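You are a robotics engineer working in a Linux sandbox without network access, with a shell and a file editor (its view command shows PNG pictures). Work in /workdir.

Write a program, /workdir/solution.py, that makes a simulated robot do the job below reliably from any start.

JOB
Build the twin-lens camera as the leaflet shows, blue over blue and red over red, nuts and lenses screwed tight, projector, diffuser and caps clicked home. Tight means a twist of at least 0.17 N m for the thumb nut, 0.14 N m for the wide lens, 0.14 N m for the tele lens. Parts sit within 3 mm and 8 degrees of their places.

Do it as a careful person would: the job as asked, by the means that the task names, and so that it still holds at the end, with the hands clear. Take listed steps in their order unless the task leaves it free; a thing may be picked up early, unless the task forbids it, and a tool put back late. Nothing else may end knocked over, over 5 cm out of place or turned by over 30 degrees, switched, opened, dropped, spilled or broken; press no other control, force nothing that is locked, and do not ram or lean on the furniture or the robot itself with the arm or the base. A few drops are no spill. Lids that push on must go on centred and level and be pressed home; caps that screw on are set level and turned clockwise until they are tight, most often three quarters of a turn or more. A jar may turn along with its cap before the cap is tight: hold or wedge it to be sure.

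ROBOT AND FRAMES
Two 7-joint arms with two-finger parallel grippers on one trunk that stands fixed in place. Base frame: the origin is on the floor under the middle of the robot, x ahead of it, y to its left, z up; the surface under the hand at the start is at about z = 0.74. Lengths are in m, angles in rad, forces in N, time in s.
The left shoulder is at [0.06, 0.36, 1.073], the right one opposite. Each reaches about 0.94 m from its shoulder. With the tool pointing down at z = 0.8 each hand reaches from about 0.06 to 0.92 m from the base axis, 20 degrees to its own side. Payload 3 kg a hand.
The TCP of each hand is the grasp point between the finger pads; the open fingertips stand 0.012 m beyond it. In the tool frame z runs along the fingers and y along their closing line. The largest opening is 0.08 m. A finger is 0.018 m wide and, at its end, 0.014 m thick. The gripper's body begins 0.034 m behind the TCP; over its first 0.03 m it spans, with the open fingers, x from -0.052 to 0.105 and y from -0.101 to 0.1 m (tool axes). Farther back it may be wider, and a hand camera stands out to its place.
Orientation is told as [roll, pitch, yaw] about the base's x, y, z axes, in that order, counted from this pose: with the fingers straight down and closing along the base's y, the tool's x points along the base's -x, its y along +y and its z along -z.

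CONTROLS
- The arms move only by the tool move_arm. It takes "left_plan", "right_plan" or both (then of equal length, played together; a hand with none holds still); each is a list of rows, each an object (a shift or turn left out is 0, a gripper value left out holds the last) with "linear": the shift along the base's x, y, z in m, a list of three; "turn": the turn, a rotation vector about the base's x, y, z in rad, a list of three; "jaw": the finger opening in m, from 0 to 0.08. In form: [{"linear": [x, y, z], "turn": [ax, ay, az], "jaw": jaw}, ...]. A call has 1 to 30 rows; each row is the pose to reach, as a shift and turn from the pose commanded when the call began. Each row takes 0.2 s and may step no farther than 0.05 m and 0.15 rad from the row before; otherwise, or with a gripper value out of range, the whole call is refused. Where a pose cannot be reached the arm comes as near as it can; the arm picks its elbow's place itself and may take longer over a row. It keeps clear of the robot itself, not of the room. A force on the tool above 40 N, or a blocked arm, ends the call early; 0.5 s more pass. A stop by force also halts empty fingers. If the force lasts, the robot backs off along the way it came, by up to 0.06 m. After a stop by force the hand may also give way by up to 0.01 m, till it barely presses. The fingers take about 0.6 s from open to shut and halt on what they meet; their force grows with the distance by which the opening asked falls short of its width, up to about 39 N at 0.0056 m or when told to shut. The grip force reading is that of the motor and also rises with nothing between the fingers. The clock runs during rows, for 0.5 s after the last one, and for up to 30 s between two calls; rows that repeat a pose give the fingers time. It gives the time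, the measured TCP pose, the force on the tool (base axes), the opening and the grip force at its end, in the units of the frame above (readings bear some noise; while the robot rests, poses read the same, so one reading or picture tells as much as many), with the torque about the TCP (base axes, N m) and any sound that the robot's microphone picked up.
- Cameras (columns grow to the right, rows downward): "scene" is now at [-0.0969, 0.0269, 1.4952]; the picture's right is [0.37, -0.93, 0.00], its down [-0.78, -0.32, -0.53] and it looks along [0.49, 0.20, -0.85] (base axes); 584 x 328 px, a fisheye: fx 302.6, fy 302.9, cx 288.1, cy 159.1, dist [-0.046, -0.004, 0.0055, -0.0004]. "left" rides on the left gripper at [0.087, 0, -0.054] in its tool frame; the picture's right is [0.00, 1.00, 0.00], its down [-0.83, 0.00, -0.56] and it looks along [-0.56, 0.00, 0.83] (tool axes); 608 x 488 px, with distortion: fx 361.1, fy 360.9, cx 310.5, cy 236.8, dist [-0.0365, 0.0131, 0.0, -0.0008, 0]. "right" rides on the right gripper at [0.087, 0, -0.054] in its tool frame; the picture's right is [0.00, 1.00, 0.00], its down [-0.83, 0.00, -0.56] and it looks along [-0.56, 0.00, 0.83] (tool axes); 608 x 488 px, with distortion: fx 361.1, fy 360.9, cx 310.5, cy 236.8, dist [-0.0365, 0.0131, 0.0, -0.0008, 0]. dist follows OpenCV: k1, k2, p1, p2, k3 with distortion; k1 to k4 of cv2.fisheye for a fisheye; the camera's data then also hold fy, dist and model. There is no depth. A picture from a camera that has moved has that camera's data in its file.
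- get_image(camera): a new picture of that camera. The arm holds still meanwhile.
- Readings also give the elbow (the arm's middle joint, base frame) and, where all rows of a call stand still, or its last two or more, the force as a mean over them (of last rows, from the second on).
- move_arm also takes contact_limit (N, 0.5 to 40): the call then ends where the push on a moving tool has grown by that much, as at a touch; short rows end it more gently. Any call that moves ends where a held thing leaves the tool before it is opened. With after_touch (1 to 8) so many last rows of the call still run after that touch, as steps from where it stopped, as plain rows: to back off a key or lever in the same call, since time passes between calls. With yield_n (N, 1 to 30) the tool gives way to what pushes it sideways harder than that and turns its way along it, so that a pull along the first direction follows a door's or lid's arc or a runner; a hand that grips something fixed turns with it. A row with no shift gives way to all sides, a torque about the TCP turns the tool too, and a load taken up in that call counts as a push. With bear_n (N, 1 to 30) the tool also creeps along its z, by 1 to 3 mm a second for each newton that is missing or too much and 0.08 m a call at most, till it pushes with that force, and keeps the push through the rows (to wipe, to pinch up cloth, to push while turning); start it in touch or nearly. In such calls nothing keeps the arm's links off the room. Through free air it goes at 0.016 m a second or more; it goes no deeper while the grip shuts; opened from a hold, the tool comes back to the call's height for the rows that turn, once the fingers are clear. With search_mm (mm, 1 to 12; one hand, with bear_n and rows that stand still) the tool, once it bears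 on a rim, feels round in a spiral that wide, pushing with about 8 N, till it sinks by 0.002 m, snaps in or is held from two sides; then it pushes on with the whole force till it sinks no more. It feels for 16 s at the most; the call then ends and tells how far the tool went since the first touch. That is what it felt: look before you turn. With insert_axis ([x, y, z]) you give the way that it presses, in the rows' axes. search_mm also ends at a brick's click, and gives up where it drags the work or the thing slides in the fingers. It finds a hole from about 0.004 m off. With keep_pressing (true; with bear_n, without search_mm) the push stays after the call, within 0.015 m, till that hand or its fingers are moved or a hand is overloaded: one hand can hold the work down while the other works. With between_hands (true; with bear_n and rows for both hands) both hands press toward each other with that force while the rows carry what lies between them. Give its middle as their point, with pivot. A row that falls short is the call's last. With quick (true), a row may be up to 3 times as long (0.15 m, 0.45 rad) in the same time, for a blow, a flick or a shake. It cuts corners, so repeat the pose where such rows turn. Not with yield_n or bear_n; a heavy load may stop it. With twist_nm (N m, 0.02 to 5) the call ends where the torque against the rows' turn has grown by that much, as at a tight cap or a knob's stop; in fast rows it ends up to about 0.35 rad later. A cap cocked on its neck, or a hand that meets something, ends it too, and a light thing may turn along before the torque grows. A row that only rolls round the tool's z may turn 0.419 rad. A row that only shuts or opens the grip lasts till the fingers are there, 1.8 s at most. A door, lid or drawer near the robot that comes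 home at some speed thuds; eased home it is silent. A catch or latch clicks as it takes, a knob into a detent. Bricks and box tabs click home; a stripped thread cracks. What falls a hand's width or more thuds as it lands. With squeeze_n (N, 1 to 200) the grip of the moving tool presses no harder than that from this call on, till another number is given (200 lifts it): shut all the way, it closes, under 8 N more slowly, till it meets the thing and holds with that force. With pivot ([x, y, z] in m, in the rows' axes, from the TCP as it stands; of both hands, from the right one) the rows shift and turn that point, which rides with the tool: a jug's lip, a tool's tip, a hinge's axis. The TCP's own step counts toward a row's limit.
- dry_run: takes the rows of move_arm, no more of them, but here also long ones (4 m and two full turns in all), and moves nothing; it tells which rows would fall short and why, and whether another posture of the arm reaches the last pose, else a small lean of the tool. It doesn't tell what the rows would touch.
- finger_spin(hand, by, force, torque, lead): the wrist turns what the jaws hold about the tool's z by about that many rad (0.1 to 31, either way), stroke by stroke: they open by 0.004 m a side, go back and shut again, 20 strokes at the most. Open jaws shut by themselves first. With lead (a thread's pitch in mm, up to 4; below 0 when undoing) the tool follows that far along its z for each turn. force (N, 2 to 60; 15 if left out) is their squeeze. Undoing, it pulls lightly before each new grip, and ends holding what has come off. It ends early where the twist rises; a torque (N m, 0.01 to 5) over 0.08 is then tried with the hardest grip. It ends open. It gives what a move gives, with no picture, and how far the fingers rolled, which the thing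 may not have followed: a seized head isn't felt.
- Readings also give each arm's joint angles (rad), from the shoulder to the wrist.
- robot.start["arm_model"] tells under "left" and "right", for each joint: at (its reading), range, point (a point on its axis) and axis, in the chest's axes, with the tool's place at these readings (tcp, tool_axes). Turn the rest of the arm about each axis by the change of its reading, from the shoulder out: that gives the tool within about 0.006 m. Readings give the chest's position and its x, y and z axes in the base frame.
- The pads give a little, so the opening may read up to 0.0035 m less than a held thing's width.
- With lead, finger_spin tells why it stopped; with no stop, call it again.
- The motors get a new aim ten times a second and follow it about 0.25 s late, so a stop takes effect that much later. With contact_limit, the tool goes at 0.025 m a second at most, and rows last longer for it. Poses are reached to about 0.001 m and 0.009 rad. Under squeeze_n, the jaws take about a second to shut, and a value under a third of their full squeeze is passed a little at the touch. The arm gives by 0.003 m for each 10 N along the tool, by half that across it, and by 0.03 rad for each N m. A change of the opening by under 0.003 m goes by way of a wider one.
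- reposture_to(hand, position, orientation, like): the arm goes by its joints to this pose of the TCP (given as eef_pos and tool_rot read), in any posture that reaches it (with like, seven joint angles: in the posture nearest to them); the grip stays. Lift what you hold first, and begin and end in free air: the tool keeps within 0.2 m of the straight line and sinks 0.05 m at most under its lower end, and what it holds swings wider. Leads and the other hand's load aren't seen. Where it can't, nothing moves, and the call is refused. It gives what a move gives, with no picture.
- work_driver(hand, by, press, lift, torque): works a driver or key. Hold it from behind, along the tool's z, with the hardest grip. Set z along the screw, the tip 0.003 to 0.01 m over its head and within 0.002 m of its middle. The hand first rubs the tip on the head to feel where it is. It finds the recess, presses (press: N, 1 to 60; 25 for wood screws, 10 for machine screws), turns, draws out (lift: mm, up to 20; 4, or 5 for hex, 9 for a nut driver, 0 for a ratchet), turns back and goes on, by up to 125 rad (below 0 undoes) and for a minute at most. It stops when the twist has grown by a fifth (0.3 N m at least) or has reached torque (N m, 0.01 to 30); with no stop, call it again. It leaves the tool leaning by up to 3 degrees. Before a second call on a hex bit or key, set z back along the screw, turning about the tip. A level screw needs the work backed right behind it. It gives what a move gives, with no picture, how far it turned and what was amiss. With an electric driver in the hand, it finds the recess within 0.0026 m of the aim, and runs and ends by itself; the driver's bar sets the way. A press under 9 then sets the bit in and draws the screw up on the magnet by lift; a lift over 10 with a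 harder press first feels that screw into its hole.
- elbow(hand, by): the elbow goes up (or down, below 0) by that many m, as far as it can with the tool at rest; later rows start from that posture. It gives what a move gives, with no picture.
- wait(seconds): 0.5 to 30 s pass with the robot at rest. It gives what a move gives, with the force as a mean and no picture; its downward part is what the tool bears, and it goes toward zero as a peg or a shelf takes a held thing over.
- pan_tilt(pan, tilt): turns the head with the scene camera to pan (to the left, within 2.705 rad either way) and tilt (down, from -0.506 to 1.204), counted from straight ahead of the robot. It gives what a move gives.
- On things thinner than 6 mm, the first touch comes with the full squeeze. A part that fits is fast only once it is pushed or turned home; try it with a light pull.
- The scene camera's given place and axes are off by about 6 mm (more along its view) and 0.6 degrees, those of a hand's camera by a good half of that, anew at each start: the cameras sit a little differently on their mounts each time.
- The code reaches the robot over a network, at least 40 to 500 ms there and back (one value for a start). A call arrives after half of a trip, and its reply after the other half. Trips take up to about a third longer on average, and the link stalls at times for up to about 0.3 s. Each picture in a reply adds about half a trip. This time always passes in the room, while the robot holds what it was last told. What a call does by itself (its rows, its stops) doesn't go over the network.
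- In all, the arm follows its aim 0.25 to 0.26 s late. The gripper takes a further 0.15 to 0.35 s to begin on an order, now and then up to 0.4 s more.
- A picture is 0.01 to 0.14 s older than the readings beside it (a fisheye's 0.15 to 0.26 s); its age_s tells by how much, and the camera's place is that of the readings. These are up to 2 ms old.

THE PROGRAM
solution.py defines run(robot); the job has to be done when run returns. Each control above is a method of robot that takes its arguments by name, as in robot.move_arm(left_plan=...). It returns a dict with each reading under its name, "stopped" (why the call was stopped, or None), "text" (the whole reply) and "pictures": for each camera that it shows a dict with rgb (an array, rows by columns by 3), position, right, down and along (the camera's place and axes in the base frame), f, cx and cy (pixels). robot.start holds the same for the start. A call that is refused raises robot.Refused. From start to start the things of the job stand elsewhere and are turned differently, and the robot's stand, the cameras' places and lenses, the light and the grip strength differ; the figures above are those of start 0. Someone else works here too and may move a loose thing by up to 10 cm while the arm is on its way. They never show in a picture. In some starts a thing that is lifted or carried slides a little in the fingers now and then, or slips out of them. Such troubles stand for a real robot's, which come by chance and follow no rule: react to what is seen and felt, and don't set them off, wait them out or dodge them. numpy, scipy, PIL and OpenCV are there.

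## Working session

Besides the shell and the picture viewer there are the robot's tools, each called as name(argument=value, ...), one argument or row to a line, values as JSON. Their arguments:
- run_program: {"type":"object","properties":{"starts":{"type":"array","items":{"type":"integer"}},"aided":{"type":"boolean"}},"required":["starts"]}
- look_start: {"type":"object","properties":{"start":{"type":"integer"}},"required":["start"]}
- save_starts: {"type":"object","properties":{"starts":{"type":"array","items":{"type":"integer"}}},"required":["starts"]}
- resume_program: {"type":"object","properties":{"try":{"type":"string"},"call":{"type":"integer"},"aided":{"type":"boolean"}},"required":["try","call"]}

Start 0 reads:
time_s: 0.0
left_eef_pos: [0.5329, 0.321, 1.0294]
left_tool_rot: [0.0, 0.0, 0.0]
left_ft_force: [0.7, -0.4, 0.2]
left_moment: [0.03, 0.04, 0.03]
left_opening: 0.0801
left_grasp_force: 0.1
left_joint angles: [-0.003, -0.168, 0.084, 2.374, 0.017, 0.934, 0.07]
left_elbow: [0.0875, 0.3528, 1.399]
right_eef_pos: [0.5196, -0.1011, 0.995]
right_tool_rot: [0.0, 0.0, 0.0]
right_ft_force: [1.1, 0.4, 0.4]
right_moment: [0.01, -0.01, 0.01]
right_opening: 0.0803
right_grasp_force: 0.1
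right_joint angles: [0.436, 0.031, 0.077, 2.239, -0.003, 0.871, 0.515]
right_elbow: [0.1416, -0.3143, 1.3884]
chest position: [0.0001, -0.0, 1.073]
chest axes: [[1.0, 0.0004, 0.0], [-0.0004, 1.0, 0.0], [0.0, 0.0, 1.0]]
head pan, tilt: [0.382, 1.009]
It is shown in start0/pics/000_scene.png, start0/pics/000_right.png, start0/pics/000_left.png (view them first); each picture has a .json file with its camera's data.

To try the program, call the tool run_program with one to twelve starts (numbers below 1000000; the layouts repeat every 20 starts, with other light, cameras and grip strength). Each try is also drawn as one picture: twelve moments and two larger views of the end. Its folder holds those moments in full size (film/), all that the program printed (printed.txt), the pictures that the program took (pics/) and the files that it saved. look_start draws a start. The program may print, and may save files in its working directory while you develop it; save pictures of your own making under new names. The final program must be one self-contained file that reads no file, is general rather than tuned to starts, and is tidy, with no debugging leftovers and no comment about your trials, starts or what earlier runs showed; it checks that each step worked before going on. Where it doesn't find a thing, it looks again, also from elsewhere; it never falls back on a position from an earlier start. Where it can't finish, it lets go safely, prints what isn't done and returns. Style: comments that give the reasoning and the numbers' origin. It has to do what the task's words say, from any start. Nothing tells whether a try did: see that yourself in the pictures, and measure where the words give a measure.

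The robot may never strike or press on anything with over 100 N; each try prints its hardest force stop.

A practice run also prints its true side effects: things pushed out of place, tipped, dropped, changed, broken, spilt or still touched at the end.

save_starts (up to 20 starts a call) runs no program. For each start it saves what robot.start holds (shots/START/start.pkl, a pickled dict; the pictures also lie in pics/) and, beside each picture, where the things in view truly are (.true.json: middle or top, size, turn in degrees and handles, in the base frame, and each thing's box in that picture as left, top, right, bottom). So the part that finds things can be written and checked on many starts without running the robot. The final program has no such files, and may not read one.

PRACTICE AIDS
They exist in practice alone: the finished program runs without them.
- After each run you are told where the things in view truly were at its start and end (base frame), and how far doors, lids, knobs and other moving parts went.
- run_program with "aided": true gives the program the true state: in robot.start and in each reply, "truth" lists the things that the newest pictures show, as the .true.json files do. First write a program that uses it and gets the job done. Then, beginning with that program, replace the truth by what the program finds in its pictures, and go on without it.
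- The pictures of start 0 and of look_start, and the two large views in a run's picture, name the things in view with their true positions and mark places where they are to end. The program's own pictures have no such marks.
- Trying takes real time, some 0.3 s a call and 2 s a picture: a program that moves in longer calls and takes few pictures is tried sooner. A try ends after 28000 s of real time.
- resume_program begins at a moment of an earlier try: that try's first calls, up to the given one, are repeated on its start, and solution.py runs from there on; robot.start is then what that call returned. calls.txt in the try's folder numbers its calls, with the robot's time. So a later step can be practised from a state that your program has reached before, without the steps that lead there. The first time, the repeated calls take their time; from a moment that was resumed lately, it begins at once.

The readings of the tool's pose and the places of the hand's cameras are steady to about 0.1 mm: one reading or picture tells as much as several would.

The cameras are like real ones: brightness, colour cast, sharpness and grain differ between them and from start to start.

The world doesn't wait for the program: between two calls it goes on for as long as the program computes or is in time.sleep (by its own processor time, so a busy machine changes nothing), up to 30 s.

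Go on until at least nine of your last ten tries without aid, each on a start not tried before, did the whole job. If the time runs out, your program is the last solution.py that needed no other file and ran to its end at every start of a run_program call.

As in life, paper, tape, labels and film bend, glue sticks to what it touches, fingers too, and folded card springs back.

```bash
cd /workdir; ls -laR . | head -50; cat start0/pics/*.json; nproc; free -g; python3 -c "import cv2, numpy, scipy; print(cv2.__version__, numpy.__version__, scipy.__version__)"; pip list 2>/dev/null
```

```text
.:
total 16
drwxr-xr-x  4 agent agent 4096 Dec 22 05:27 .
drwxr-xr-x 22 root  root  4096 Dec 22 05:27 ..
drwxr-xr-x  2 agent agent 4096 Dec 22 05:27 pics
drwxr-xr-x  3 agent agent 4096 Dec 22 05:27 start0

./pics:
total 8
drwxr-xr-x 2 agent agent 4096 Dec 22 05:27 .
drwxr-xr-x 4 agent agent 4096 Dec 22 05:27 ..

./start0:
total 12
drwxr-xr-x 3 agent agent 4096 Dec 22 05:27 .
drwxr-xr-x 4 agent agent 4096 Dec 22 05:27 ..
drwxr-xr-x 2 agent agent 4096 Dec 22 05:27 pics

./start0/pics:
total 920
drwxr-xr-x 2 agent agent   4096 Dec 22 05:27 .
drwxr-xr-x 3 agent agent   4096 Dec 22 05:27 ..
-rw-r--r-- 1 agent agent    269 Jan  1  1970 000_left.json
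-rw-r--r-- 1 agent agent 359275 Jan  1  1970 000_left.png
-rw-r--r-- 1 agent agent    269 Jan  1  1970 000_right.json
-rw-r--r-- 1 agent agent 306484 Jan  1  1970 000_right.png
-rw-r--r-- 1 agent agent    275 Jan  1  1970 000_scene.json
-rw-r--r-- 1 agent agent 252920 Jan  1  1970 000_scene.png
{"position": [0.4447, 0.3213, 1.0829], "right": [-0.0014, 1.0, 0.0012], "down": [0.827, 0.0006, 0.5623], "along": [0.5623, 0.0018, -0.827], "f": 361.1, "cx": 310.5, "cy": 236.8, "fy": 360.9, "dist": [-0.0365, 0.0131, 0.0, -0.0008, 0], "model": "radial", "age_s": 0.032}{"position": [0.4326, -0.1016, 1.048], "right": [-0.0013, 1.0, 0.0013], "down": [0.827, 0.0004, 0.5622], "along": [0.5622, 0.0017, -0.827], "f": 361.1, "cx": 310.5, "cy": 236.8, "fy": 360.9, "dist": [-0.0365, 0.0131, 0.0, -0.0008, 0], "model": "radial", "age_s": 0.038}{"position": [-0.0969, 0.0269, 1.4952], "right": [0.3728, -0.9279, 0.0], "down": [-0.7849, -0.3154, -0.5334], "along": [0.4949, 0.1988, -0.8459], "f": 302.6, "cx": 288.1, "cy": 159.1, "fy": 302.9, "dist": [-0.046, -0.004, 0.0055, -0.0004], "model": "fisheye", "age_s": 0.252}2
               total        used        free      shared  buff/cache   available
Mem:               3           0           3           0           0           3
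Swap:              0           0           0
4.12.0 2.3.5 1.16.1
```

View /workdir/start0/pics/000_scene.png

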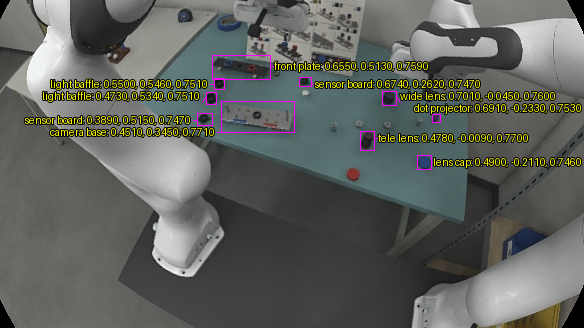

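View /workdir/start0/pics/000_right.png

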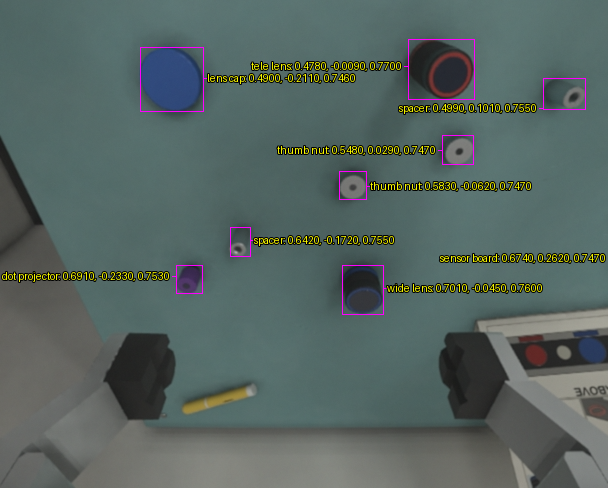

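View /workdir/start0/pics/000_left.png

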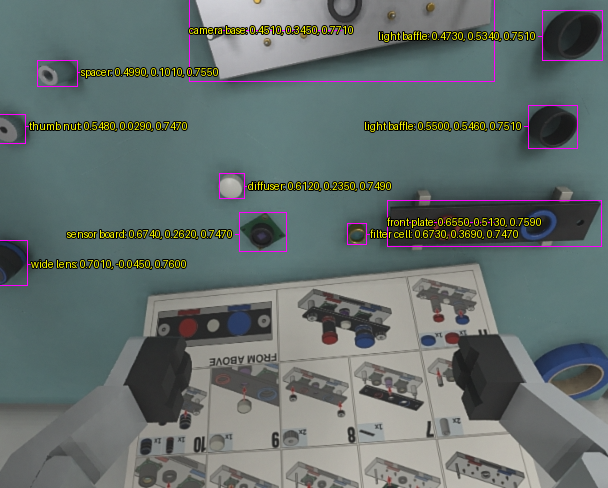

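save_starts(
  starts=[0,1,2,3,4,5,6,7,8,9,10,11,12,13,14,15,16,17,18,19],
)

```text
shots/0: start.pkl, pics/000_scene.true.json, pics/000_right.true.json, pics/000_left.true.json
shots/1: start.pkl, pics/000_scene.true.json, pics/000_right.true.json, pics/000_left.true.json
shots/2: start.pkl, pics/000_scene.true.json, pics/000_right.true.json, pics/000_left.true.json
shots/3: start.pkl, pics/000_scene.true.json, pics/000_right.true.json, pics/000_left.true.json
shots/4: start.pkl, pics/000_scene.true.json, pics/000_right.true.json, pics/000_left.true.json
shots/5: start.pkl, pics/000_scene.true.json, pics/000_right.true.json, pics/000_left.true.json
shots/6: start.pkl, pics/000_scene.true.json, pics/000_right.true.json, pics/000_left.true.json
shots/7: start.pkl, pics/000_scene.true.json, pics/000_right.true.json, pics/000_left.true.json
shots/8: start.pkl, pics/000_scene.true.json, pics/000_right.true.json, pics/000_left.true.json
shots/9: start.pkl, pics/000_scene.true.json, pics/000_right.true.json, pics/000_left.true.json
shots/10: start.pkl, pics/000_scene.true.json, pics/000_right.true.json, pics/000_left.true.json
shots/11: start.pkl, pics/000_scene.true.json, pics/000_right.true.json, pics/000_left.true.json
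shots/12: start.pkl, pics/000_scene.true.json, pics/000_right.true.json, pics/000_left.true.json
shots/13: start.pkl, pics/000_scene.true.json, pics/000_right.true.json, pics/000_left.true.json
shots/14: start.pkl, pics/000_scene.true.json, pics/000_right.true.json, pics/000_left.true.json
shots/15: start.pkl, pics/000_scene.true.json, pics/000_right.true.json, pics/000_left.true.json
shots/16: start.pkl, pics/000_scene.true.json, pics/000_right.true.json, pics/000_left.true.json
shots/17: start.pkl, pics/000_scene.true.json, pics/000_right.true.json, pics/000_left.true.json
shots/18: start.pkl, pics/000_scene.true.json, pics/000_right.true.json, pics/000_left.true.json
shots/19: start.pkl, pics/000_scene.true.json, pics/000_right.true.json, pics/000_left.true.json
```

```bash
cd /workdir; ls -R shots | head -40; cat shots/0/pics/*scene*.true.json; python3 - <<'E'
import pickle
s=pickle.load(open('shots/0/start.pkl','rb'))
for k,v in s.items():
    if k=='pictures':
        for c,p in v.items(): print(c,{a:(b if a!='rgb' else b.shape) for a,b in p.items()})
    else: print(k,':',v)
E
```

```text
shots:
0
1
10
11
12
13
14
15
16
17
18
19
2
3
4
5
6
7
8
9

shots/0:
pics
start.pkl

shots/0/pics:
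000_left.json
000_left.png
000_left.true.json
000_right.json
000_right.png
000_right.true.json
000_scene.json
000_scene.png
000_scene.true.json

shots/1:
pics
start.pkl
{"time_s": 0.0, "things": [{"name": "camera base", "centre": [0.451, 0.345, 0.771], "size": [0.226, 0.072, 0.063], "yaw": -79.0, "tilt": 0, "foot_top_z": [0.74, 0.803], "box": [221, 101, 294, 132]}, {"name": "sensor board", "centre": [0.389, 0.515, 0.747], "size": [0.038, 0.038, 0.014], "yaw": 156.0, "tilt": 0, "foot_top_z": [0.74, 0.754], "box": [197, 113, 212, 125]}, {"name": "filter cell", "centre": [0.673, 0.369, 0.747], "size": [0.02, 0.02, 0.014], "yaw": 92.0, "tilt": 0, "foot_top_z": [0.74, 0.754]}, {"name": "light baffle", "centre": [0.473, 0.534, 0.751], "size": [0.034, 0.033, 0.023], "yaw": -146.0, "tilt": 0, "foot_top_z": [0.74, 0.763], "box": [206, 92, 216, 104]}, {"name": "spacer", "centre": [0.642, -0.172, 0.755], "size": [0.016, 0.015, 0.03], "yaw": 45.0, "tilt": 0, "foot_top_z": [0.74, 0.77]}, {"name": "sensor board", "centre": [0.674, 0.262, 0.747], "size": [0.038, 0.038, 0.014], "yaw": -57.0, "tilt": 0, "foot_top_z": [0.74, 0.754], "box": [299, 77, 311, 86]}, {"name": "light baffle", "centre": [0.55, 0.546, 0.751], "size": [0.034, 0.033, 0.023], "yaw": 112.0, "tilt": 0, "foot_top_z": [0.74, 0.763], "box": [214, 78, 224, 89]}, {"name": "spacer", "centre": [0.499, 0.101, 0.755], "size": [0.016, 0.015, 0.03], "yaw": 10.0, "tilt": 0, "foot_top_z": [0.74, 0.77]}, {"name": "front plate", "centre": [0.655, 0.513, 0.759], "size": [0.222, 0.048, 0.01], "yaw": -88.0, "tilt": 0, "foot_top_z": [0.754, 0.764], "box": [212, 55, 270, 79]}, {"name": "thumb nut", "centre": [0.548, 0.029, 0.747], "size": [0.024, 0.024, 0.014], "yaw": -106.0, "tilt": 0, "foot_top_z": [0.74, 0.754]}, {"name": "thumb nut", "centre":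 [0.583, -0.062, 0.747], "size": [0.024, 0.024, 0.014], "yaw": -129.0, "tilt": 0, "foot_top_z": [0.74, 0.754]}, {"name": "dot projector", "centre": [0.691, -0.233, 0.753], "size": [0.022, 0.022, 0.027], "yaw": 89.0, "tilt": 0, "foot_top_z": [0.74, 0.767], "box": [432, 114, 440, 122]}, {"name": "diffuser", "centre": [0.612, 0.235, 0.749], "size": [0.024, 0.024, 0.018], "yaw": 86.0, "tilt": 0, "foot_top_z": [0.74, 0.757]}, {"name": "wide lens", "centre": [0.701, -0.045, 0.76], "size": [0.04, 0.04, 0.04], "yaw": 91.0, "tilt": 0, "foot_top_z": [0.74, 0.78], "box": [382, 91, 396, 105]}, {"name": "lens cap", "centre": [0.49, -0.211, 0.746], "size": [0.046, 0.046, 0.012], "yaw": -66.0, "tilt": 0, "foot_top_z": [0.74, 0.752], "box": [417, 155, 431, 169]}, {"name": "tele lens", "centre": [0.478, -0.009, 0.77], "size": [0.031, 0.031, 0.06], "yaw": 12.0, "tilt": 0, "foot_top_z": [0.74, 0.8], "box": [360, 131, 374, 150]}]}stopped : None
text : time_s: 0.0
left_eef_pos: [0.5329, 0.321, 1.0294]
left_tool_rot: [0.0, 0.0, 0.0]
left_ft_force: [0.7, -0.4, 0.2]
left_moment: [0.03, 0.04, 0.03]
left_opening: 0.0801
left_grasp_force: 0.1
left_joint angles: [-0.003, -0.168, 0.084, 2.374, 0.017, 0.934, 0.07]
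left_elbow: [0.0875, 0.3528, 1.399]
right_eef_pos: [0.5196, -0.1011, 0.995]
right_tool_rot: [0.0, 0.0, 0.0]
right_ft_force: [1.1, 0.4, 0.4]
right_moment: [0.01, -0.01, 0.01]
right_opening: 0.0803
right_grasp_force: 0.1
right_joint angles: [0.436, 0.031, 0.077, 2.239, -0.003, 0.871, 0.515]
right_elbow: [0.1416, -0.3143, 1.3884]
chest position: [0.0001, -0.0, 1.073]
chest axes: [[1.0, 0.0004, 0.0], [-0.0004, 1.0, 0.0], [0.0, 0.0, 1.0]]
head pan, tilt: [0.382, 1.009]
time_s : 0.0
left_eef_pos : [0.5329, 0.321, 1.0294]
left_tool_rot : [0.0, 0.0, 0.0]
left_ft_force : [0.7, -0.4, 0.2]
left_moment : [0.03, 0.04, 0.03]
left_opening : 0.0801
left_grasp_force : 0.1
left_joint angles : [-0.003, -0.168, 0.084, 2.374, 0.017, 0.934, 0.07]
left_elbow : [0.0875, 0.3528, 1.399]
right_eef_pos : [0.5196, -0.1011, 0.995]
right_tool_rot : [0.0, 0.0, 0.0]
right_ft_force : [1.1, 0.4, 0.4]
right_moment : [0.01, -0.01, 0.01]
right_opening : 0.0803
right_grasp_force : 0.1
right_joint angles : [0.436, 0.031, 0.077, 2.239, -0.003, 0.871, 0.515]
right_elbow : [0.1416, -0.3143, 1.3884]
chest position : [0.0001, -0.0, 1.073]
chest axes : [[1.0, 0.0004, 0.0], [-0.0004, 1.0, 0.0], [0.0, 0.0, 1.0]]
head pan, tilt : [0.382, 1.009]
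scene {'position': array([-0.0969,  0.0269,  1.4952]), 'right': array([ 0.3728, -0.9279,  0.    ]), 'down': array([-0.7849, -0.3154, -0.5334]), 'along': array([ 0.4949,  0.1988, -0.8459]), 'f': 302.6, 'cx': 288.1, 'cy': 159.1, 'fy': 302.9, 'dist': array([-0.046 , -0.004 ,  0.0055, -0.0004]), 'model': 'fisheye', 'age_s': 0.252, 'rgb': (328, 584, 3)}
right {'position': array([ 0.4326, -0.1016,  1.048 ]), 'right': array([-0.0013,  1.    ,  0.0013]), 'down': array([8.270e-01, 4.000e-04, 5.622e-01]), 'along': array([ 0.5622,  0.0017, -0.827 ]), 'f': 361.1, 'cx': 310.5, 'cy': 236.8, 'fy': 360.9, 'dist': array([-0.0365,  0.0131,  0.    , -0.0008,  0.    ]), 'model': 'radial', 'age_s': 0.038, 'rgb': (488, 608, 3)}
left {'position': array([0.4447, 0.3213, 1.0829]), 'right': array([-0.0014,  1.    ,  0.0012]), 'down': array([8.270e-01, 6.000e-04, 5.623e-01]), 'along': array([ 0.5623,  0.0018, -0.827 ]), 'f': 361.1, 'cx': 310.5, 'cy': 236.8, 'fy': 360.9, 'dist': array([-0.0365,  0.0131,  0.    , -0.0008,  0.    ]), 'model': 'radial', 'age_s': 0.032, 'rgb': (488, 608, 3)}
arm_model : {'left': {'at': [-0.00279, -0.1679, 0.0836, 2.37435, 0.01728, 0.93445, 0.06981], 'range': [[-2.86234, 2.86234], [-1.72788, 1.72788], [-2.86234, 2.86234], [0.10472, 3.03687], [-2.86234, 2.86234], [-0.57596, 3.12414], [-3.64774, 2.07694]], 'point': [[0.06, 0.36, 0.0], [0.06, 0.36, 0.0], [0.0072, 0.3599, 0.3116], [0.0883, 0.3532, 0.3253], [0.4452, 0.327, 0.1635], [0.4452, 0.327, 0.1635], [0.533, 0.3209, 0.0565]], 'axis': [[0.0, 0.0, -1.0], [-0.0028, 1.0, 0.0], [0.167, 0.0005, -0.986], [0.0795, 0.9967, 0.0139], [-0.8024, 0.0557, 0.5941], [0.0693, 0.9976, 0.0], [-0.0001, 0.0, 1.0]], 'slides': [False, False, False, False, False, False, False], 'tcp': [0.533, 0.3209, -0.0435], 'tool_axes': [[-1.0, -0.0005, -0.0001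], [-0.0005, 1.0, 0.0], [0.0001, 0.0, -1.0]]}, 'right': {'at': [0.43546, 0.03124, 0.07732, 2.23926, -0.00314, 0.87127, 0.51452], 'range': [[-2.86234, 2.86234], [-1.72788, 1.72788], [-2.86234, 2.86234], [0.10472, 3.03687], [-2.86234, 2.86234], [-0.57596, 3.12414], [-3.64774, 2.07694]], 'point': [[0.06, -0.36, 0.0], [0.06, -0.36, 0.0], [0.0689, -0.3558, 0.3158], [0.1408, -0.3154, 0.3133], [0.4429, -0.1448, 0.1292], [0.4429, -0.1448, 0.1292], [0.5195, -0.1014, 0.0222]], 'axis': [[0.0, 0.0, 1.0], [-0.4219, 0.9067, 0.0], [0.0283, 0.0132, 0.9995], [-0.4907, 0.8713, 0.0024], [0.6659, 0.3768, -0.6439], [-0.4925, 0.8703, 0.0], [0.0, 0.0, -1.0]], 'slides': [False, False, False, False, False, False, False], 'tcp': [0.5195, -0.1014, -0.0778], 'tool_axes': [[-1.0, -0.0004, 0.0], [-0.0004, 1.0, 0.0], [0.0, 0.0, -1.0]]}}
```

```bash
cd /workdir; python3 - <<'E'
import json,glob
for s in range(20):
    th={}
    for c in ['scene','left','right']:
        for t in json.load(open(f'shots/{s}/pics/000_{c}.true.json'))['things']:
            th[(t['name'],tuple(t['centre']))]=t
    print(s, len(th), '; '.join(f"{k[0]} {k[1][0]:.2f},{k[1][1]:.2f}"+(f" y{t['yaw']:.0f} z{t['foot_top_z'][0]}" if k[0] in('camera base','front plate') else '') for k,t in sorted(th.items())))
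import cv2, numpy as np
ims=[cv2.imread(f'shots/{s}/pics/000_scene.png') for s in range(20)]
print([i.shape for i in ims])
for k in range(2):
    rows=[np.hstack([cv2.resize(ims[k*10+r*2+c],(584,328)) for c in range(2)]) for r in range(5)]
    cv2.imwrite(f'/tmp/m{k}.png',np.vstack(rows))
E
```

```text
0 16 camera base 0.45,0.34 y-79 z0.74; diffuser 0.61,0.23; dot projector 0.69,-0.23; filter cell 0.67,0.37; front plate 0.66,0.51 y-88 z0.754; lens cap 0.49,-0.21; light baffle 0.47,0.53; light baffle 0.55,0.55; sensor board 0.39,0.52; sensor board 0.67,0.26; spacer 0.50,0.10; spacer 0.64,-0.17; tele lens 0.48,-0.01; thumb nut 0.55,0.03; thumb nut 0.58,-0.06; wide lens 0.70,-0.04
1 16 camera base 0.57,0.05 y-92 z0.74; diffuser 0.46,-0.10; dot projector 0.45,0.05; filter cell 0.54,0.24; filter cell 0.65,0.08; front plate 0.70,0.36 y-77 z0.754; lens cap 0.69,-0.28; light baffle 0.41,0.12; light baffle 0.49,0.11; sensor board 0.44,0.44; sensor board 0.48,0.36; spacer 0.69,-0.13; spacer 0.70,0.04; thumb nut 0.37,-0.15; thumb nut 0.63,-0.10; wide lens 0.60,-0.18
2 16 camera base 0.48,0.25 y-105 z0.74; diffuser 0.66,-0.05; dot projector 0.39,-0.05; filter cell 0.47,0.55; filter cell 0.60,0.23; front plate 0.61,0.53 y-71 z0.754; lens cap 0.32,-0.10; light baffle 0.34,0.53; light baffle 0.51,0.63; sensor board 0.41,0.07; sensor board 0.44,0.43; spacer 0.47,-0.20; spacer 0.65,0.11; tele lens 0.35,0.07; thumb nut 0.66,0.21; wide lens 0.50,-0.11
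3 16 camera base 0.59,0.09 y-86 z0.74; diffuser 0.65,-0.12; dot projector 0.58,-0.38; filter cell 0.55,0.33; front plate 0.66,0.34 y-84 z0.754; lens cap 0.39,0.19; lens cap 0.52,-0.16; light baffle 0.45,0.13; light baffle 0.55,0.40; sensor board 0.44,0.32; sensor board 0.49,-0.02; spacer 0.75,-0.15; tele lens 0.40,-0.19; thumb nut 0.52,-0.34; thumb nut 0.64,-0.07; wide lens 0.80,-0.32
4 16 camera base 0.55,0.24 y-88 z0.74; diffuser 0.58,-0.21; dot projector 0.48,0.12; filter cell 0.69,0.25; filter cell 0.69,0.39; front plate 0.58,0.53 y-101 z0.754; lens cap 0.46,-0.02; light baffle 0.40,0.47; light baffle 0.41,0.35; sensor board 0.38,0.17; sensor board 0.47,0.67; spacer 0.53,-0.08; spacer 0.69,0.12; thumb nut 0.40,-0.07; thumb nut 0.58,0.09; wide lens 0.61,-0.29
5 16 camera base 0.53,0.24 y-172 z0.74; diffuser 0.45,-0.17; dot projector 0.63,0.04; filter cell 0.45,0.48; filter cell 0.51,0.63; front plate 0.64,0.54 y-73 z0.754; lens cap 0.69,0.03; light baffle 0.45,0.38; light baffle 0.54,0.56; sensor board 0.59,0.12; sensor board 0.63,0.37; spacer 0.57,0.04; spacer 0.62,-0.17; thumb nut 0.43,0.05; thumb nut 0.48,-0.12; wide lens 0.55,0.37
6 16 camera base 0.60,0.13 y-96 z0.74; diffuser 0.39,-0.21; dot projector 0.40,0.18; filter cell 0.49,0.50; filter cell 0.53,0.24; front plate 0.58,0.41 y-87 z0.754; lens cap 0.58,-0.17; light baffle 0.37,0.28; light baffle 0.50,0.32; sensor board 0.43,0.28; sensor board 0.72,0.07; spacer 0.48,-0.14; spacer 0.48,0.12; thumb nut 0.41,0.01; thumb nut 0.59,-0.08; wide lens 0.73,-0.22
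7 16 camera base 0.56,0.23 y1 z0.74; diffuser 0.34,0.00; dot projector 0.65,-0.20; filter cell 0.42,0.43; front plate 0.62,0.47 y-85 z0.754; lens cap 0.39,0.18; light baffle 0.38,0.36; light baffle 0.46,0.35; sensor board 0.40,0.06; sensor board 0.61,0.11; spacer 0.50,-0.09; spacer 0.54,0.42; tele lens 0.42,-0.22; thumb nut 0.33,-0.16; thumb nut 0.51,0.10; wide lens 0.42,-0.08
8 16 camera base 0.55,0.04 y-97 z0.74; diffuser 0.41,-0.25; dot projector 0.63,-0.03; filter cell 0.52,0.34; front plate 0.62,0.38 y-83 z0.754; lens cap 0.52,-0.33; light baffle 0.65,0.18; light baffle 0.76,0.43; sensor board 0.41,0.29; sensor board 0.50,0.20; spacer 0.44,-0.10; spacer 0.72,-0.33; tele lens 0.37,0.02; thumb nut 0.69,0.07; thumb nut 0.76,-0.28; wide lens 0.67,-0.18
9 16 camera base 0.49,-0.06 y-75 z0.74; dot projector 0.68,-0.03; filter cell 0.54,0.24; filter cell 0.74,0.28; front plate 0.61,0.36 y-83 z0.754; lens cap 0.38,-0.01; lens cap 0.58,-0.25; light baffle 0.39,0.25; light baffle 0.40,0.46; sensor board 0.39,0.12; sensor board 0.49,0.34; spacer 0.52,-0.22; spacer 0.56,0.20; tele lens 0.35,-0.35; thumb nut 0.65,-0.19; wide lens 0.55,0.11
10 16 camera base 0.67,0.17 y-90 z0.74; diffuser 0.79,-0.19; dot projector 0.60,0.02; filter cell 0.57,0.30; filter cell 0.76,0.17; front plate 0.68,0.42 y-76 z0.754; lens cap 0.48,0.17; light baffle 0.55,0.17; light baffle 0.79,0.51; sensor board 0.51,0.53; sensor board 0.77,0.27; spacer 0.67,-0.01; spacer 0.81,0.20; thumb nut 0.77,0.09; thumb nut 0.77,-0.06; wide lens 0.54,-0.13
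11 16 camera base 0.46,0.18 y80 z0.74; diffuser 0.71,-0.24; dot projector 0.34,-0.28; front plate 0.56,0.43 y-87 z0.754; lens cap 0.43,-0.03; lens cap 0.52,-0.06; light baffle 0.36,0.31; light baffle 0.44,0.44; sensor board 0.35,0.15; sensor board 0.36,0.39; spacer 0.57,0.20; spacer 0.59,0.02; tele lens 0.46,-0.18; thumb nut 0.55,-0.19; thumb nut 0.55,0.10; wide lens 0.33,0.02
12 16 camera base 0.41,0.07 y-103 z0.74; diffuser 0.64,0.01; dot projector 0.68,-0.30; filter cell 0.52,0.20; filter cell 0.58,0.18; front plate 0.58,0.35 y-81 z0.754; lens cap 0.48,-0.20; lens cap 0.53,-0.02; light baffle 0.47,0.46; light baffle 0.66,0.35; sensor board 0.47,0.27; sensor board 0.65,0.10; spacer 0.56,0.06; tele lens 0.61,-0.27; thumb nut 0.48,-0.32; wide lens 0.57,-0.16
13 16 camera base 0.48,0.18 y-89 z0.74; diffuser 0.48,-0.25; dot projector 0.42,-0.14; filter cell 0.38,0.41; front plate 0.59,0.46 y-76 z0.754; lens cap 0.34,0.12; light baffle 0.39,0.24; light baffle 0.43,0.59; sensor board 0.32,0.34; sensor board 0.59,0.23; spacer 0.60,-0.22; spacer 0.64,0.05; tele lens 0.54,-0.29; thumb nut 0.28,-0.03; thumb nut 0.54,-0.01; wide lens 0.31,0.21
14 16 camera base 0.50,0.18 y-172 z0.74; diffuser 0.40,-0.01; dot projector 0.41,-0.16; filter cell 0.56,0.31; front plate 0.57,0.52 y-66 z0.754; lens cap 0.41,-0.21; lens cap 0.67,-0.21; light baffle 0.42,0.34; light baffle 0.61,0.28; sensor board 0.41,0.60; sensor board 0.70,0.26; spacer 0.70,0.17; tele lens 0.64,0.08; thumb nut 0.55,-0.16; thumb nut 0.61,-0.00; wide lens 0.54,-0.07
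15 16 camera base 0.52,0.12 y-90 z0.74; diffuser 0.71,-0.23; dot projector 0.34,-0.17; filter cell 0.61,0.27; front plate 0.59,0.41 y-119 z0.754; lens cap 0.44,0.15; light baffle 0.37,0.43; light baffle 0.39,0.25; sensor board 0.34,0.34; sensor board 0.42,0.34; spacer 0.45,-0.13; spacer 0.49,-0.29; tele lens 0.63,0.15; thumb nut 0.52,-0.14; thumb nut 0.66,-0.08; wide lens 0.50,-0.08
16 16 camera base 0.58,0.02 y28 z0.74; diffuser 0.58,-0.27; dot projector 0.45,-0.21; filter cell 0.47,0.23; filter cell 0.61,0.14; front plate 0.59,0.31 y-75 z0.754; lens cap 0.38,-0.24; light baffle 0.41,0.22; light baffle 0.42,0.07; sensor board 0.42,0.33; sensor board 0.54,0.49; spacer 0.59,-0.37; spacer 0.72,-0.14; thumb nut 0.51,-0.11; thumb nut 0.64,-0.22; wide lens 0.58,-0.15
17 16 camera base 0.52,0.21 y-96 z0.74; diffuser 0.44,-0.09; dot projector 0.42,0.18; filter cell 0.55,0.36; filter cell 0.60,0.13; front plate 0.66,0.51 y-89 z0.754; lens cap 0.39,0.31; light baffle 0.51,0.42; light baffle 0.68,0.27; sensor board 0.36,0.52; sensor board 0.51,0.63; spacer 0.45,-0.01; spacer 0.49,0.35; thumb nut 0.39,0.10; thumb nut 0.65,0.14; wide lens 0.51,-0.18
18 16 camera base 0.54,0.20 y-94 z0.74; diffuser 0.46,0.23; dot projector 0.49,-0.12; filter cell 0.44,0.29; filter cell 0.65,0.30; front plate 0.60,0.53 y-115 z0.754; lens cap 0.34,0.05; light baffle 0.41,0.48; light baffle 0.48,0.41; sensor board 0.37,0.14; sensor board 0.38,0.34; spacer 0.58,0.03; spacer 0.70,0.18; thumb nut 0.44,0.12; thumb nut 0.61,-0.04; wide lens 0.66,0.12
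19 16 camera base 0.67,0.20 y-174 z0.74; diffuser 0.68,0.07; dot projector 0.62,0.04; filter cell 0.58,0.30; front plate 0.70,0.39 y-96 z0.754; lens cap 0.49,-0.17; light baffle 0.53,0.60; light baffle 0.57,0.43; sensor board 0.49,0.34; sensor board 0.59,0.10; spacer 0.63,-0.16; spacer 0.63,0.00; tele lens 0.79,-0.15; thumb nut 0.55,-0.14; thumb nut 0.73,-0.10; wide lens 0.45,0.19
[(328, 584, 3), (328, 584, 3), (328, 584, 3), (328, 584, 3), (328, 584, 3), (328, 584, 3), (328, 584, 3), (328, 584, 3), (328, 584, 3), (328, 584, 3), (328, 584, 3), (328, 584, 3), (328, 584, 3), (328, 584, 3), (328, 584, 3), (328, 584, 3), (328, 584, 3), (328, 584, 3), (328, 584, 3), (328, 584, 3)]
```

View /tmp/m0.png

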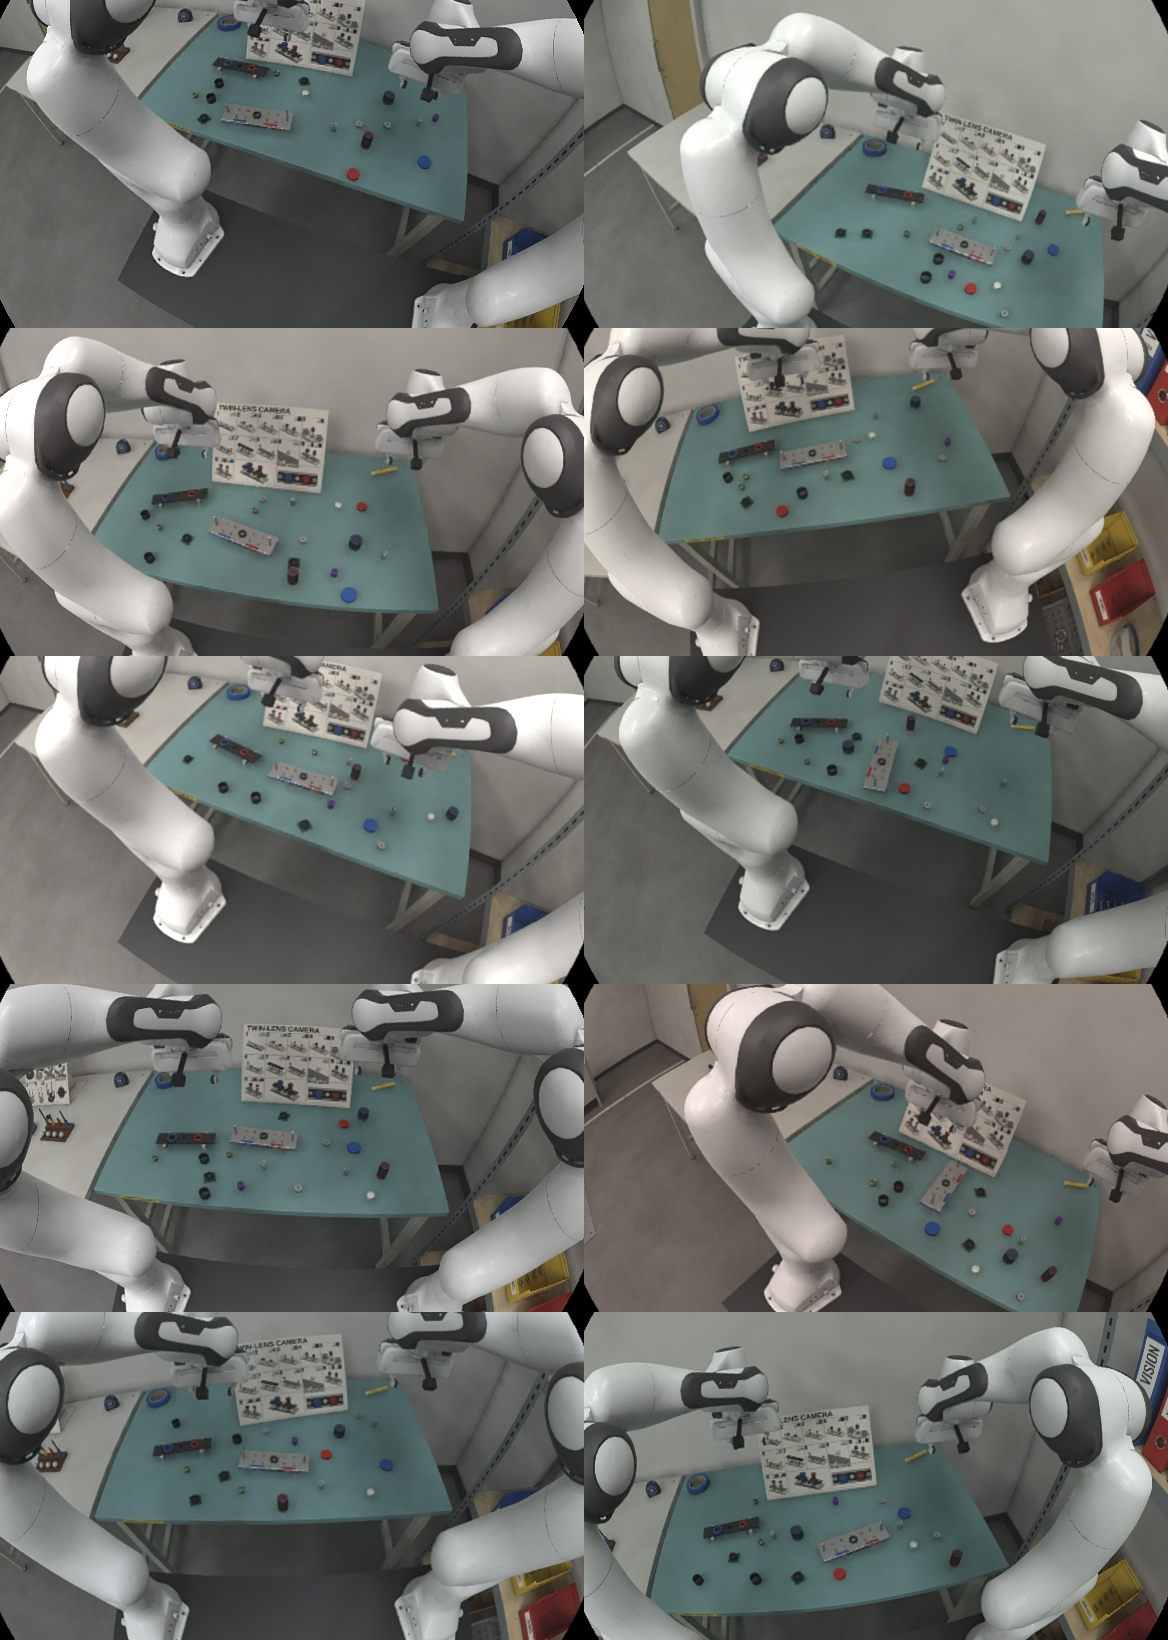

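```bash
mkdir -p /workdir/dev; cd /workdir; cat > dev/base.py <<'E'
import numpy as np, cv2, json, pickle, os, sys
from scipy.spatial.transform import Rotation as Rot
R0=np.diag([-1.,1.,-1.])
def rpy2R(r): return Rot.from_euler('xyz',r).as_matrix()
class Bot:
    def __init__(s,robot):
        s.r=robot; s.last=robot.start
        s.cmd={h:(np.array(robot.start[h+'_eef_pos']),rpy2R(robot.start[h+'_tool_rot'])) for h in('left','right')}
    def pose(s,h): return np.array(s.last[h+'_eef_pos']),rpy2R(s.last[h+'_tool_rot'])
    def go(s,h,p,R=None,jaw=None,step=0.045,**k):
        p0,Ra=s.cmd[h]
        if R is None: R=Ra
        d=np.array(p)-p0; w=Rot.from_matrix(R@Ra.T).as_rotvec()
        n=int(max(1,np.ceil(np.linalg.norm(d)/step),np.ceil(np.linalg.norm(w)/0.14)))
        rows=[dict(linear=list(d*(i+1)/n),turn=list(w*(i+1)/n),**({} if jaw is None else {'jaw':jaw})) for i in range(n)]
        s.last=s.r.move_arm(**{h+'_plan':rows},**k)
        s.cmd[h]=(np.array(p),R)
        if s.last['stopped']: print('stopped',s.last['stopped']); s.cmd[h]=s.pose(h)
        return s.last
    def cam_at(s,h,target,dist,R):
        along=R@R0@np.array([-0.5623,0,0.827]); c=np.array(target)-along*dist
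        return s.go(h,c-R@R0@np.array([0.087,0,-0.054]),R)
E
cat dev/base.py > solution.py; cat >> solution.py <<'E'
def run(robot):
    b=Bot(robot)
    print(os.getcwd(), os.listdir('.'), sys.version)
    R=rpy2R([0,-0.35,0])
    r=b.cam_at('left',[0.86,0.27,0.86],0.33,R)
    print(r['text']); print(r.keys(), r['pictures'].keys())
    r=robot.get_image(camera='left'); print(r['text']); print(r.keys(), r['pictures'].keys())
    r=robot.pan_tilt(pan=0.2,tilt=0.7); print(r['text']); print(r.keys(), r['pictures'].keys())
    r=robot.get_image(camera='scene')
E
```

```text
(no output)
```

run_program(
  starts=[0],
  aided=true,
)

```text
start 0: the program ran to its end; ended at 5 s after 4 calls; force stops 0; side effects: none; picture: runs/002_start0/film.png
truly, at the start (base frame, m): camera base middle [0.451, 0.345, 0.771], turned -79.0 degrees; sensor board middle [0.389, 0.515, 0.747], turned 156.0 degrees; filter cell middle [0.673, 0.369, 0.747], turned 92.0 degrees; light baffle middle [0.473, 0.534, 0.751], turned -146.0 degrees; spacer middle [0.642, -0.172, 0.755], turned 45.0 degrees; sensor board middle [0.674, 0.262, 0.747], turned -57.0 degrees; light baffle middle [0.55, 0.546, 0.751], turned 112.0 degrees; spacer middle [0.499, 0.101, 0.755], turned 10.0 degrees; front plate middle [0.655, 0.513, 0.759], turned -88.0 degrees; thumb nut middle [0.548, 0.029, 0.747], turned -106.0 degrees; thumb nut middle [0.583, -0.062, 0.747], turned -129.0 degrees; dot projector middle [0.691, -0.233, 0.753], turned 89.0 degrees; diffuser middle [0.612, 0.235, 0.749], turned 86.0 degrees; wide lens middle [0.701, -0.045, 0.76], turned 91.0 degrees; lens cap middle [0.49, -0.211, 0.746], turned -66.0 degrees; tele lens middle [0.478, -0.009, 0.77],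 turned 12.0 degrees
truly, at the end (base frame, m): camera base middle [0.451, 0.345, 0.771], turned -79.0 degrees; sensor board middle [0.389, 0.515, 0.747], turned 156.0 degrees; light baffle middle [0.473, 0.534, 0.751], turned -146.0 degrees; spacer middle [0.642, -0.172, 0.755], turned 45.0 degrees; sensor board middle [0.674, 0.262, 0.747], turned -57.0 degrees; light baffle middle [0.55, 0.546, 0.751], turned 112.0 degrees; spacer middle [0.499, 0.101, 0.755], turned 10.0 degrees; front plate middle [0.655, 0.513, 0.759], turned -88.0 degrees; thumb nut middle [0.548, 0.029, 0.747], turned -106.0 degrees; thumb nut middle [0.583, -0.062, 0.747], turned -129.0 degrees; dot projector middle [0.691, -0.233, 0.753], turned 89.0 degrees; wide lens middle [0.701, -0.045, 0.76], turned 91.0 degrees; lens cap middle [0.49, -0.211, 0.746], turned -66.0 degrees; tele lens middle [0.478, -0.009, 0.77], turned 12.0 degrees; lens cap middle [0.363, 0.001, 0.746], turned -135.0 degrees; leaflet middle [0.841, 0.325, 0.873], turned -83.0 degrees
) [GCC 15.3.0]
time_s: 1.8
left_eef_pos: [0.6923, 0.2705, 1.0292]
left_tool_rot: [0.0, -0.349, 0.002]
left_ft_force: [1.1, -0.3, 0.7]
left_moment: [0.04, -0.02, 0.02]
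left_opening: 0.0801
left_grasp_force: 0.0
left_joint angles: [0.037, 0.171, 0.112, 2.077, -0.129, 0.552, 0.243]
left_elbow: [0.1956, 0.3454, 1.3699]
right_eef_pos: [0.5198, -0.1012, 0.9949]
right_tool_rot: [0.0, 0.0, 0.0]
right_ft_force: [0.0, 1.1, 0.1]
right_moment: [0.0, 0.02, 0.05]
right_opening: 0.0803
right_grasp_force: 0.0
right_joint angles: [0.436, 0.031, 0.077, 2.239, -0.003, 0.871, 0.515]
right_elbow: [0.1416, -0.3143, 1.3884]
left joints allow a turn about the tool's z of: [4.014, -1.92]
chest position: [0.0002, -0.0, 1.073]
chest axes: [[1.0, -0.0001, -0.0001], [0.0001, 1.0, 0.0], [0.0001, 0.0, 1.0]]
head pan, tilt: [0.382, 1.009]
dict_keys(['stopped', 'text', 'time_s', 'left_eef_pos', 'left_tool_rot', 'left_ft_force', 'left_moment', 'left_opening', 'left_grasp_force', 'left_joint angles', 'left_elbow', 'right_eef_pos', 'right_tool_rot', 'right_ft_force', 'right_moment', 'right_opening', 'right_grasp_force', 'right_joint angles', 'right_elbow', "left joints allow a turn about the tool's z of", 'chest position', 'chest axes', 'head pan, tilt', 'truth', 'pictures']) dict_keys([])
taken
dict_keys(['stopped', 'text', 'taken', 'truth', 'pictures']) dict_keys(['left'])
time_s: 4.3
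left_eef_pos: [0.6922, 0.2707, 1.0295]
left_tool_rot: [-0.002, -0.353, 0.002]
left_ft_force: [-0.4, -0.6, -0.5]
left_moment: [0.0, 0.01, -0.01]
left_opening: 0.0801
left_grasp_force: 0.1
left_joint angles: [0.035, 0.169, 0.112, 2.08, -0.129, 0.548, 0.243]
left_elbow: [0.1948, 0.3463, 1.3715]
right_eef_pos: [0.5197, -0.1012, 0.995]
right_tool_rot: [0.0, 0.0, 0.0]
right_ft_force: [-0.5, 0.6, 0.3]
right_moment: [0.01, 0.03, -0.02]
right_opening: 0.0803
right_grasp_force: 0.3
right_joint angles: [0.436, 0.031, 0.077, 2.239, -0.003, 0.871, 0.515]
right_elbow: [0.1416, -0.3143, 1.3884]
chest position: [0.0001, -0.0, 1.073]
chest axes: [[1.0, 0.0, 0.0], [0.0, 1.0, 0.0], [0.0, 0.0, 1.0]]
head pan, tilt: [0.201, 0.702]
dict_keys(['stopped', 'text', 'time_s', 'left_eef_pos', 'left_tool_rot', 'left_ft_force', 'left_moment', 'left_opening', 'left_grasp_force', 'left_joint angles', 'left_elbow', 'right_eef_pos', 'right_tool_rot', 'right_ft_force', 'right_moment', 'right_opening', 'right_grasp_force', 'right_joint angles', 'right_elbow', 'chest position', 'chest axes', 'head pan, tilt', 'truth', 'pictures']) dict_keys([])
```

```bash
cd /workdir; ls -R runs/002_start0 | head -50; head -5 runs/002_start0/printed.txt; cat runs/002_start0/calls.txt; cat runs/002_start0/pics/*left*.json; python3 -c "
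import cv2,glob
f=sorted(glob.glob('runs/002_start0/pics/*left.png'))[-1]
i=cv2.imread(f); cv2.imwrite('/tmp/a.png',cv2.resize(i[::-1,::-1],None,fx=2,fy=2,interpolation=cv2.INTER_CUBIC))"
```

```text
runs/002_start0:
calls.txt
film
film.png
pics
printed.txt
solution.py

runs/002_start0/film:
00_0s.png
01_0s.png
02_0s.png
03_5s.png
04_5s.png
05_5s.png
06_5s.png
07_5s.png
08_5s.png
09_5s.png
10_5s.png
11_5s.png

runs/002_start0/pics:
000_left.json
000_left.png
000_right.json
000_right.png
000_scene.json
000_scene.png
002_left.json
002_left.png
004_scene.json
004_scene.png
/workdir/runs/002_start0 ['.link', 'solution.py', 'printed.txt', 'pics'] 3.13.15 (main, Aug  5 2026, 12:25:43) [GCC 15.3.0]
time_s: 1.8
left_eef_pos: [0.6923, 0.2705, 1.0292]
left_tool_rot: [0.0, -0.349, 0.002]
left_ft_force: [1.1, -0.3, 0.7]
1 1.8 s move_arm
2 2.3 s get_image
3 4.3 s pan_tilt
4 4.8 s get_image
{"position": [0.4447, 0.3213, 1.0829], "right": [-0.0014, 1.0, 0.0012], "down": [0.827, 0.0006, 0.5623], "along": [0.5623, 0.0018, -0.827], "f": 361.1, "cx": 310.5, "cy": 236.8, "fy": 360.9, "dist": [-0.0365, 0.0131, 0.0, -0.0008, 0], "model": "radial", "age_s": 0.032}{"position": [0.5909, 0.2704, 1.0496], "right": [-0.0022, 1.0, -0.0006], "down": [0.5822, 0.0018, 0.813], "along": [0.813, 0.0015, -0.5822], "f": 361.1, "cx": 310.5, "cy": 236.8, "fy": 360.9, "dist": [-0.0365, 0.0131, 0.0, -0.0008, 0], "model": "radial", "age_s": 0.022}
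```

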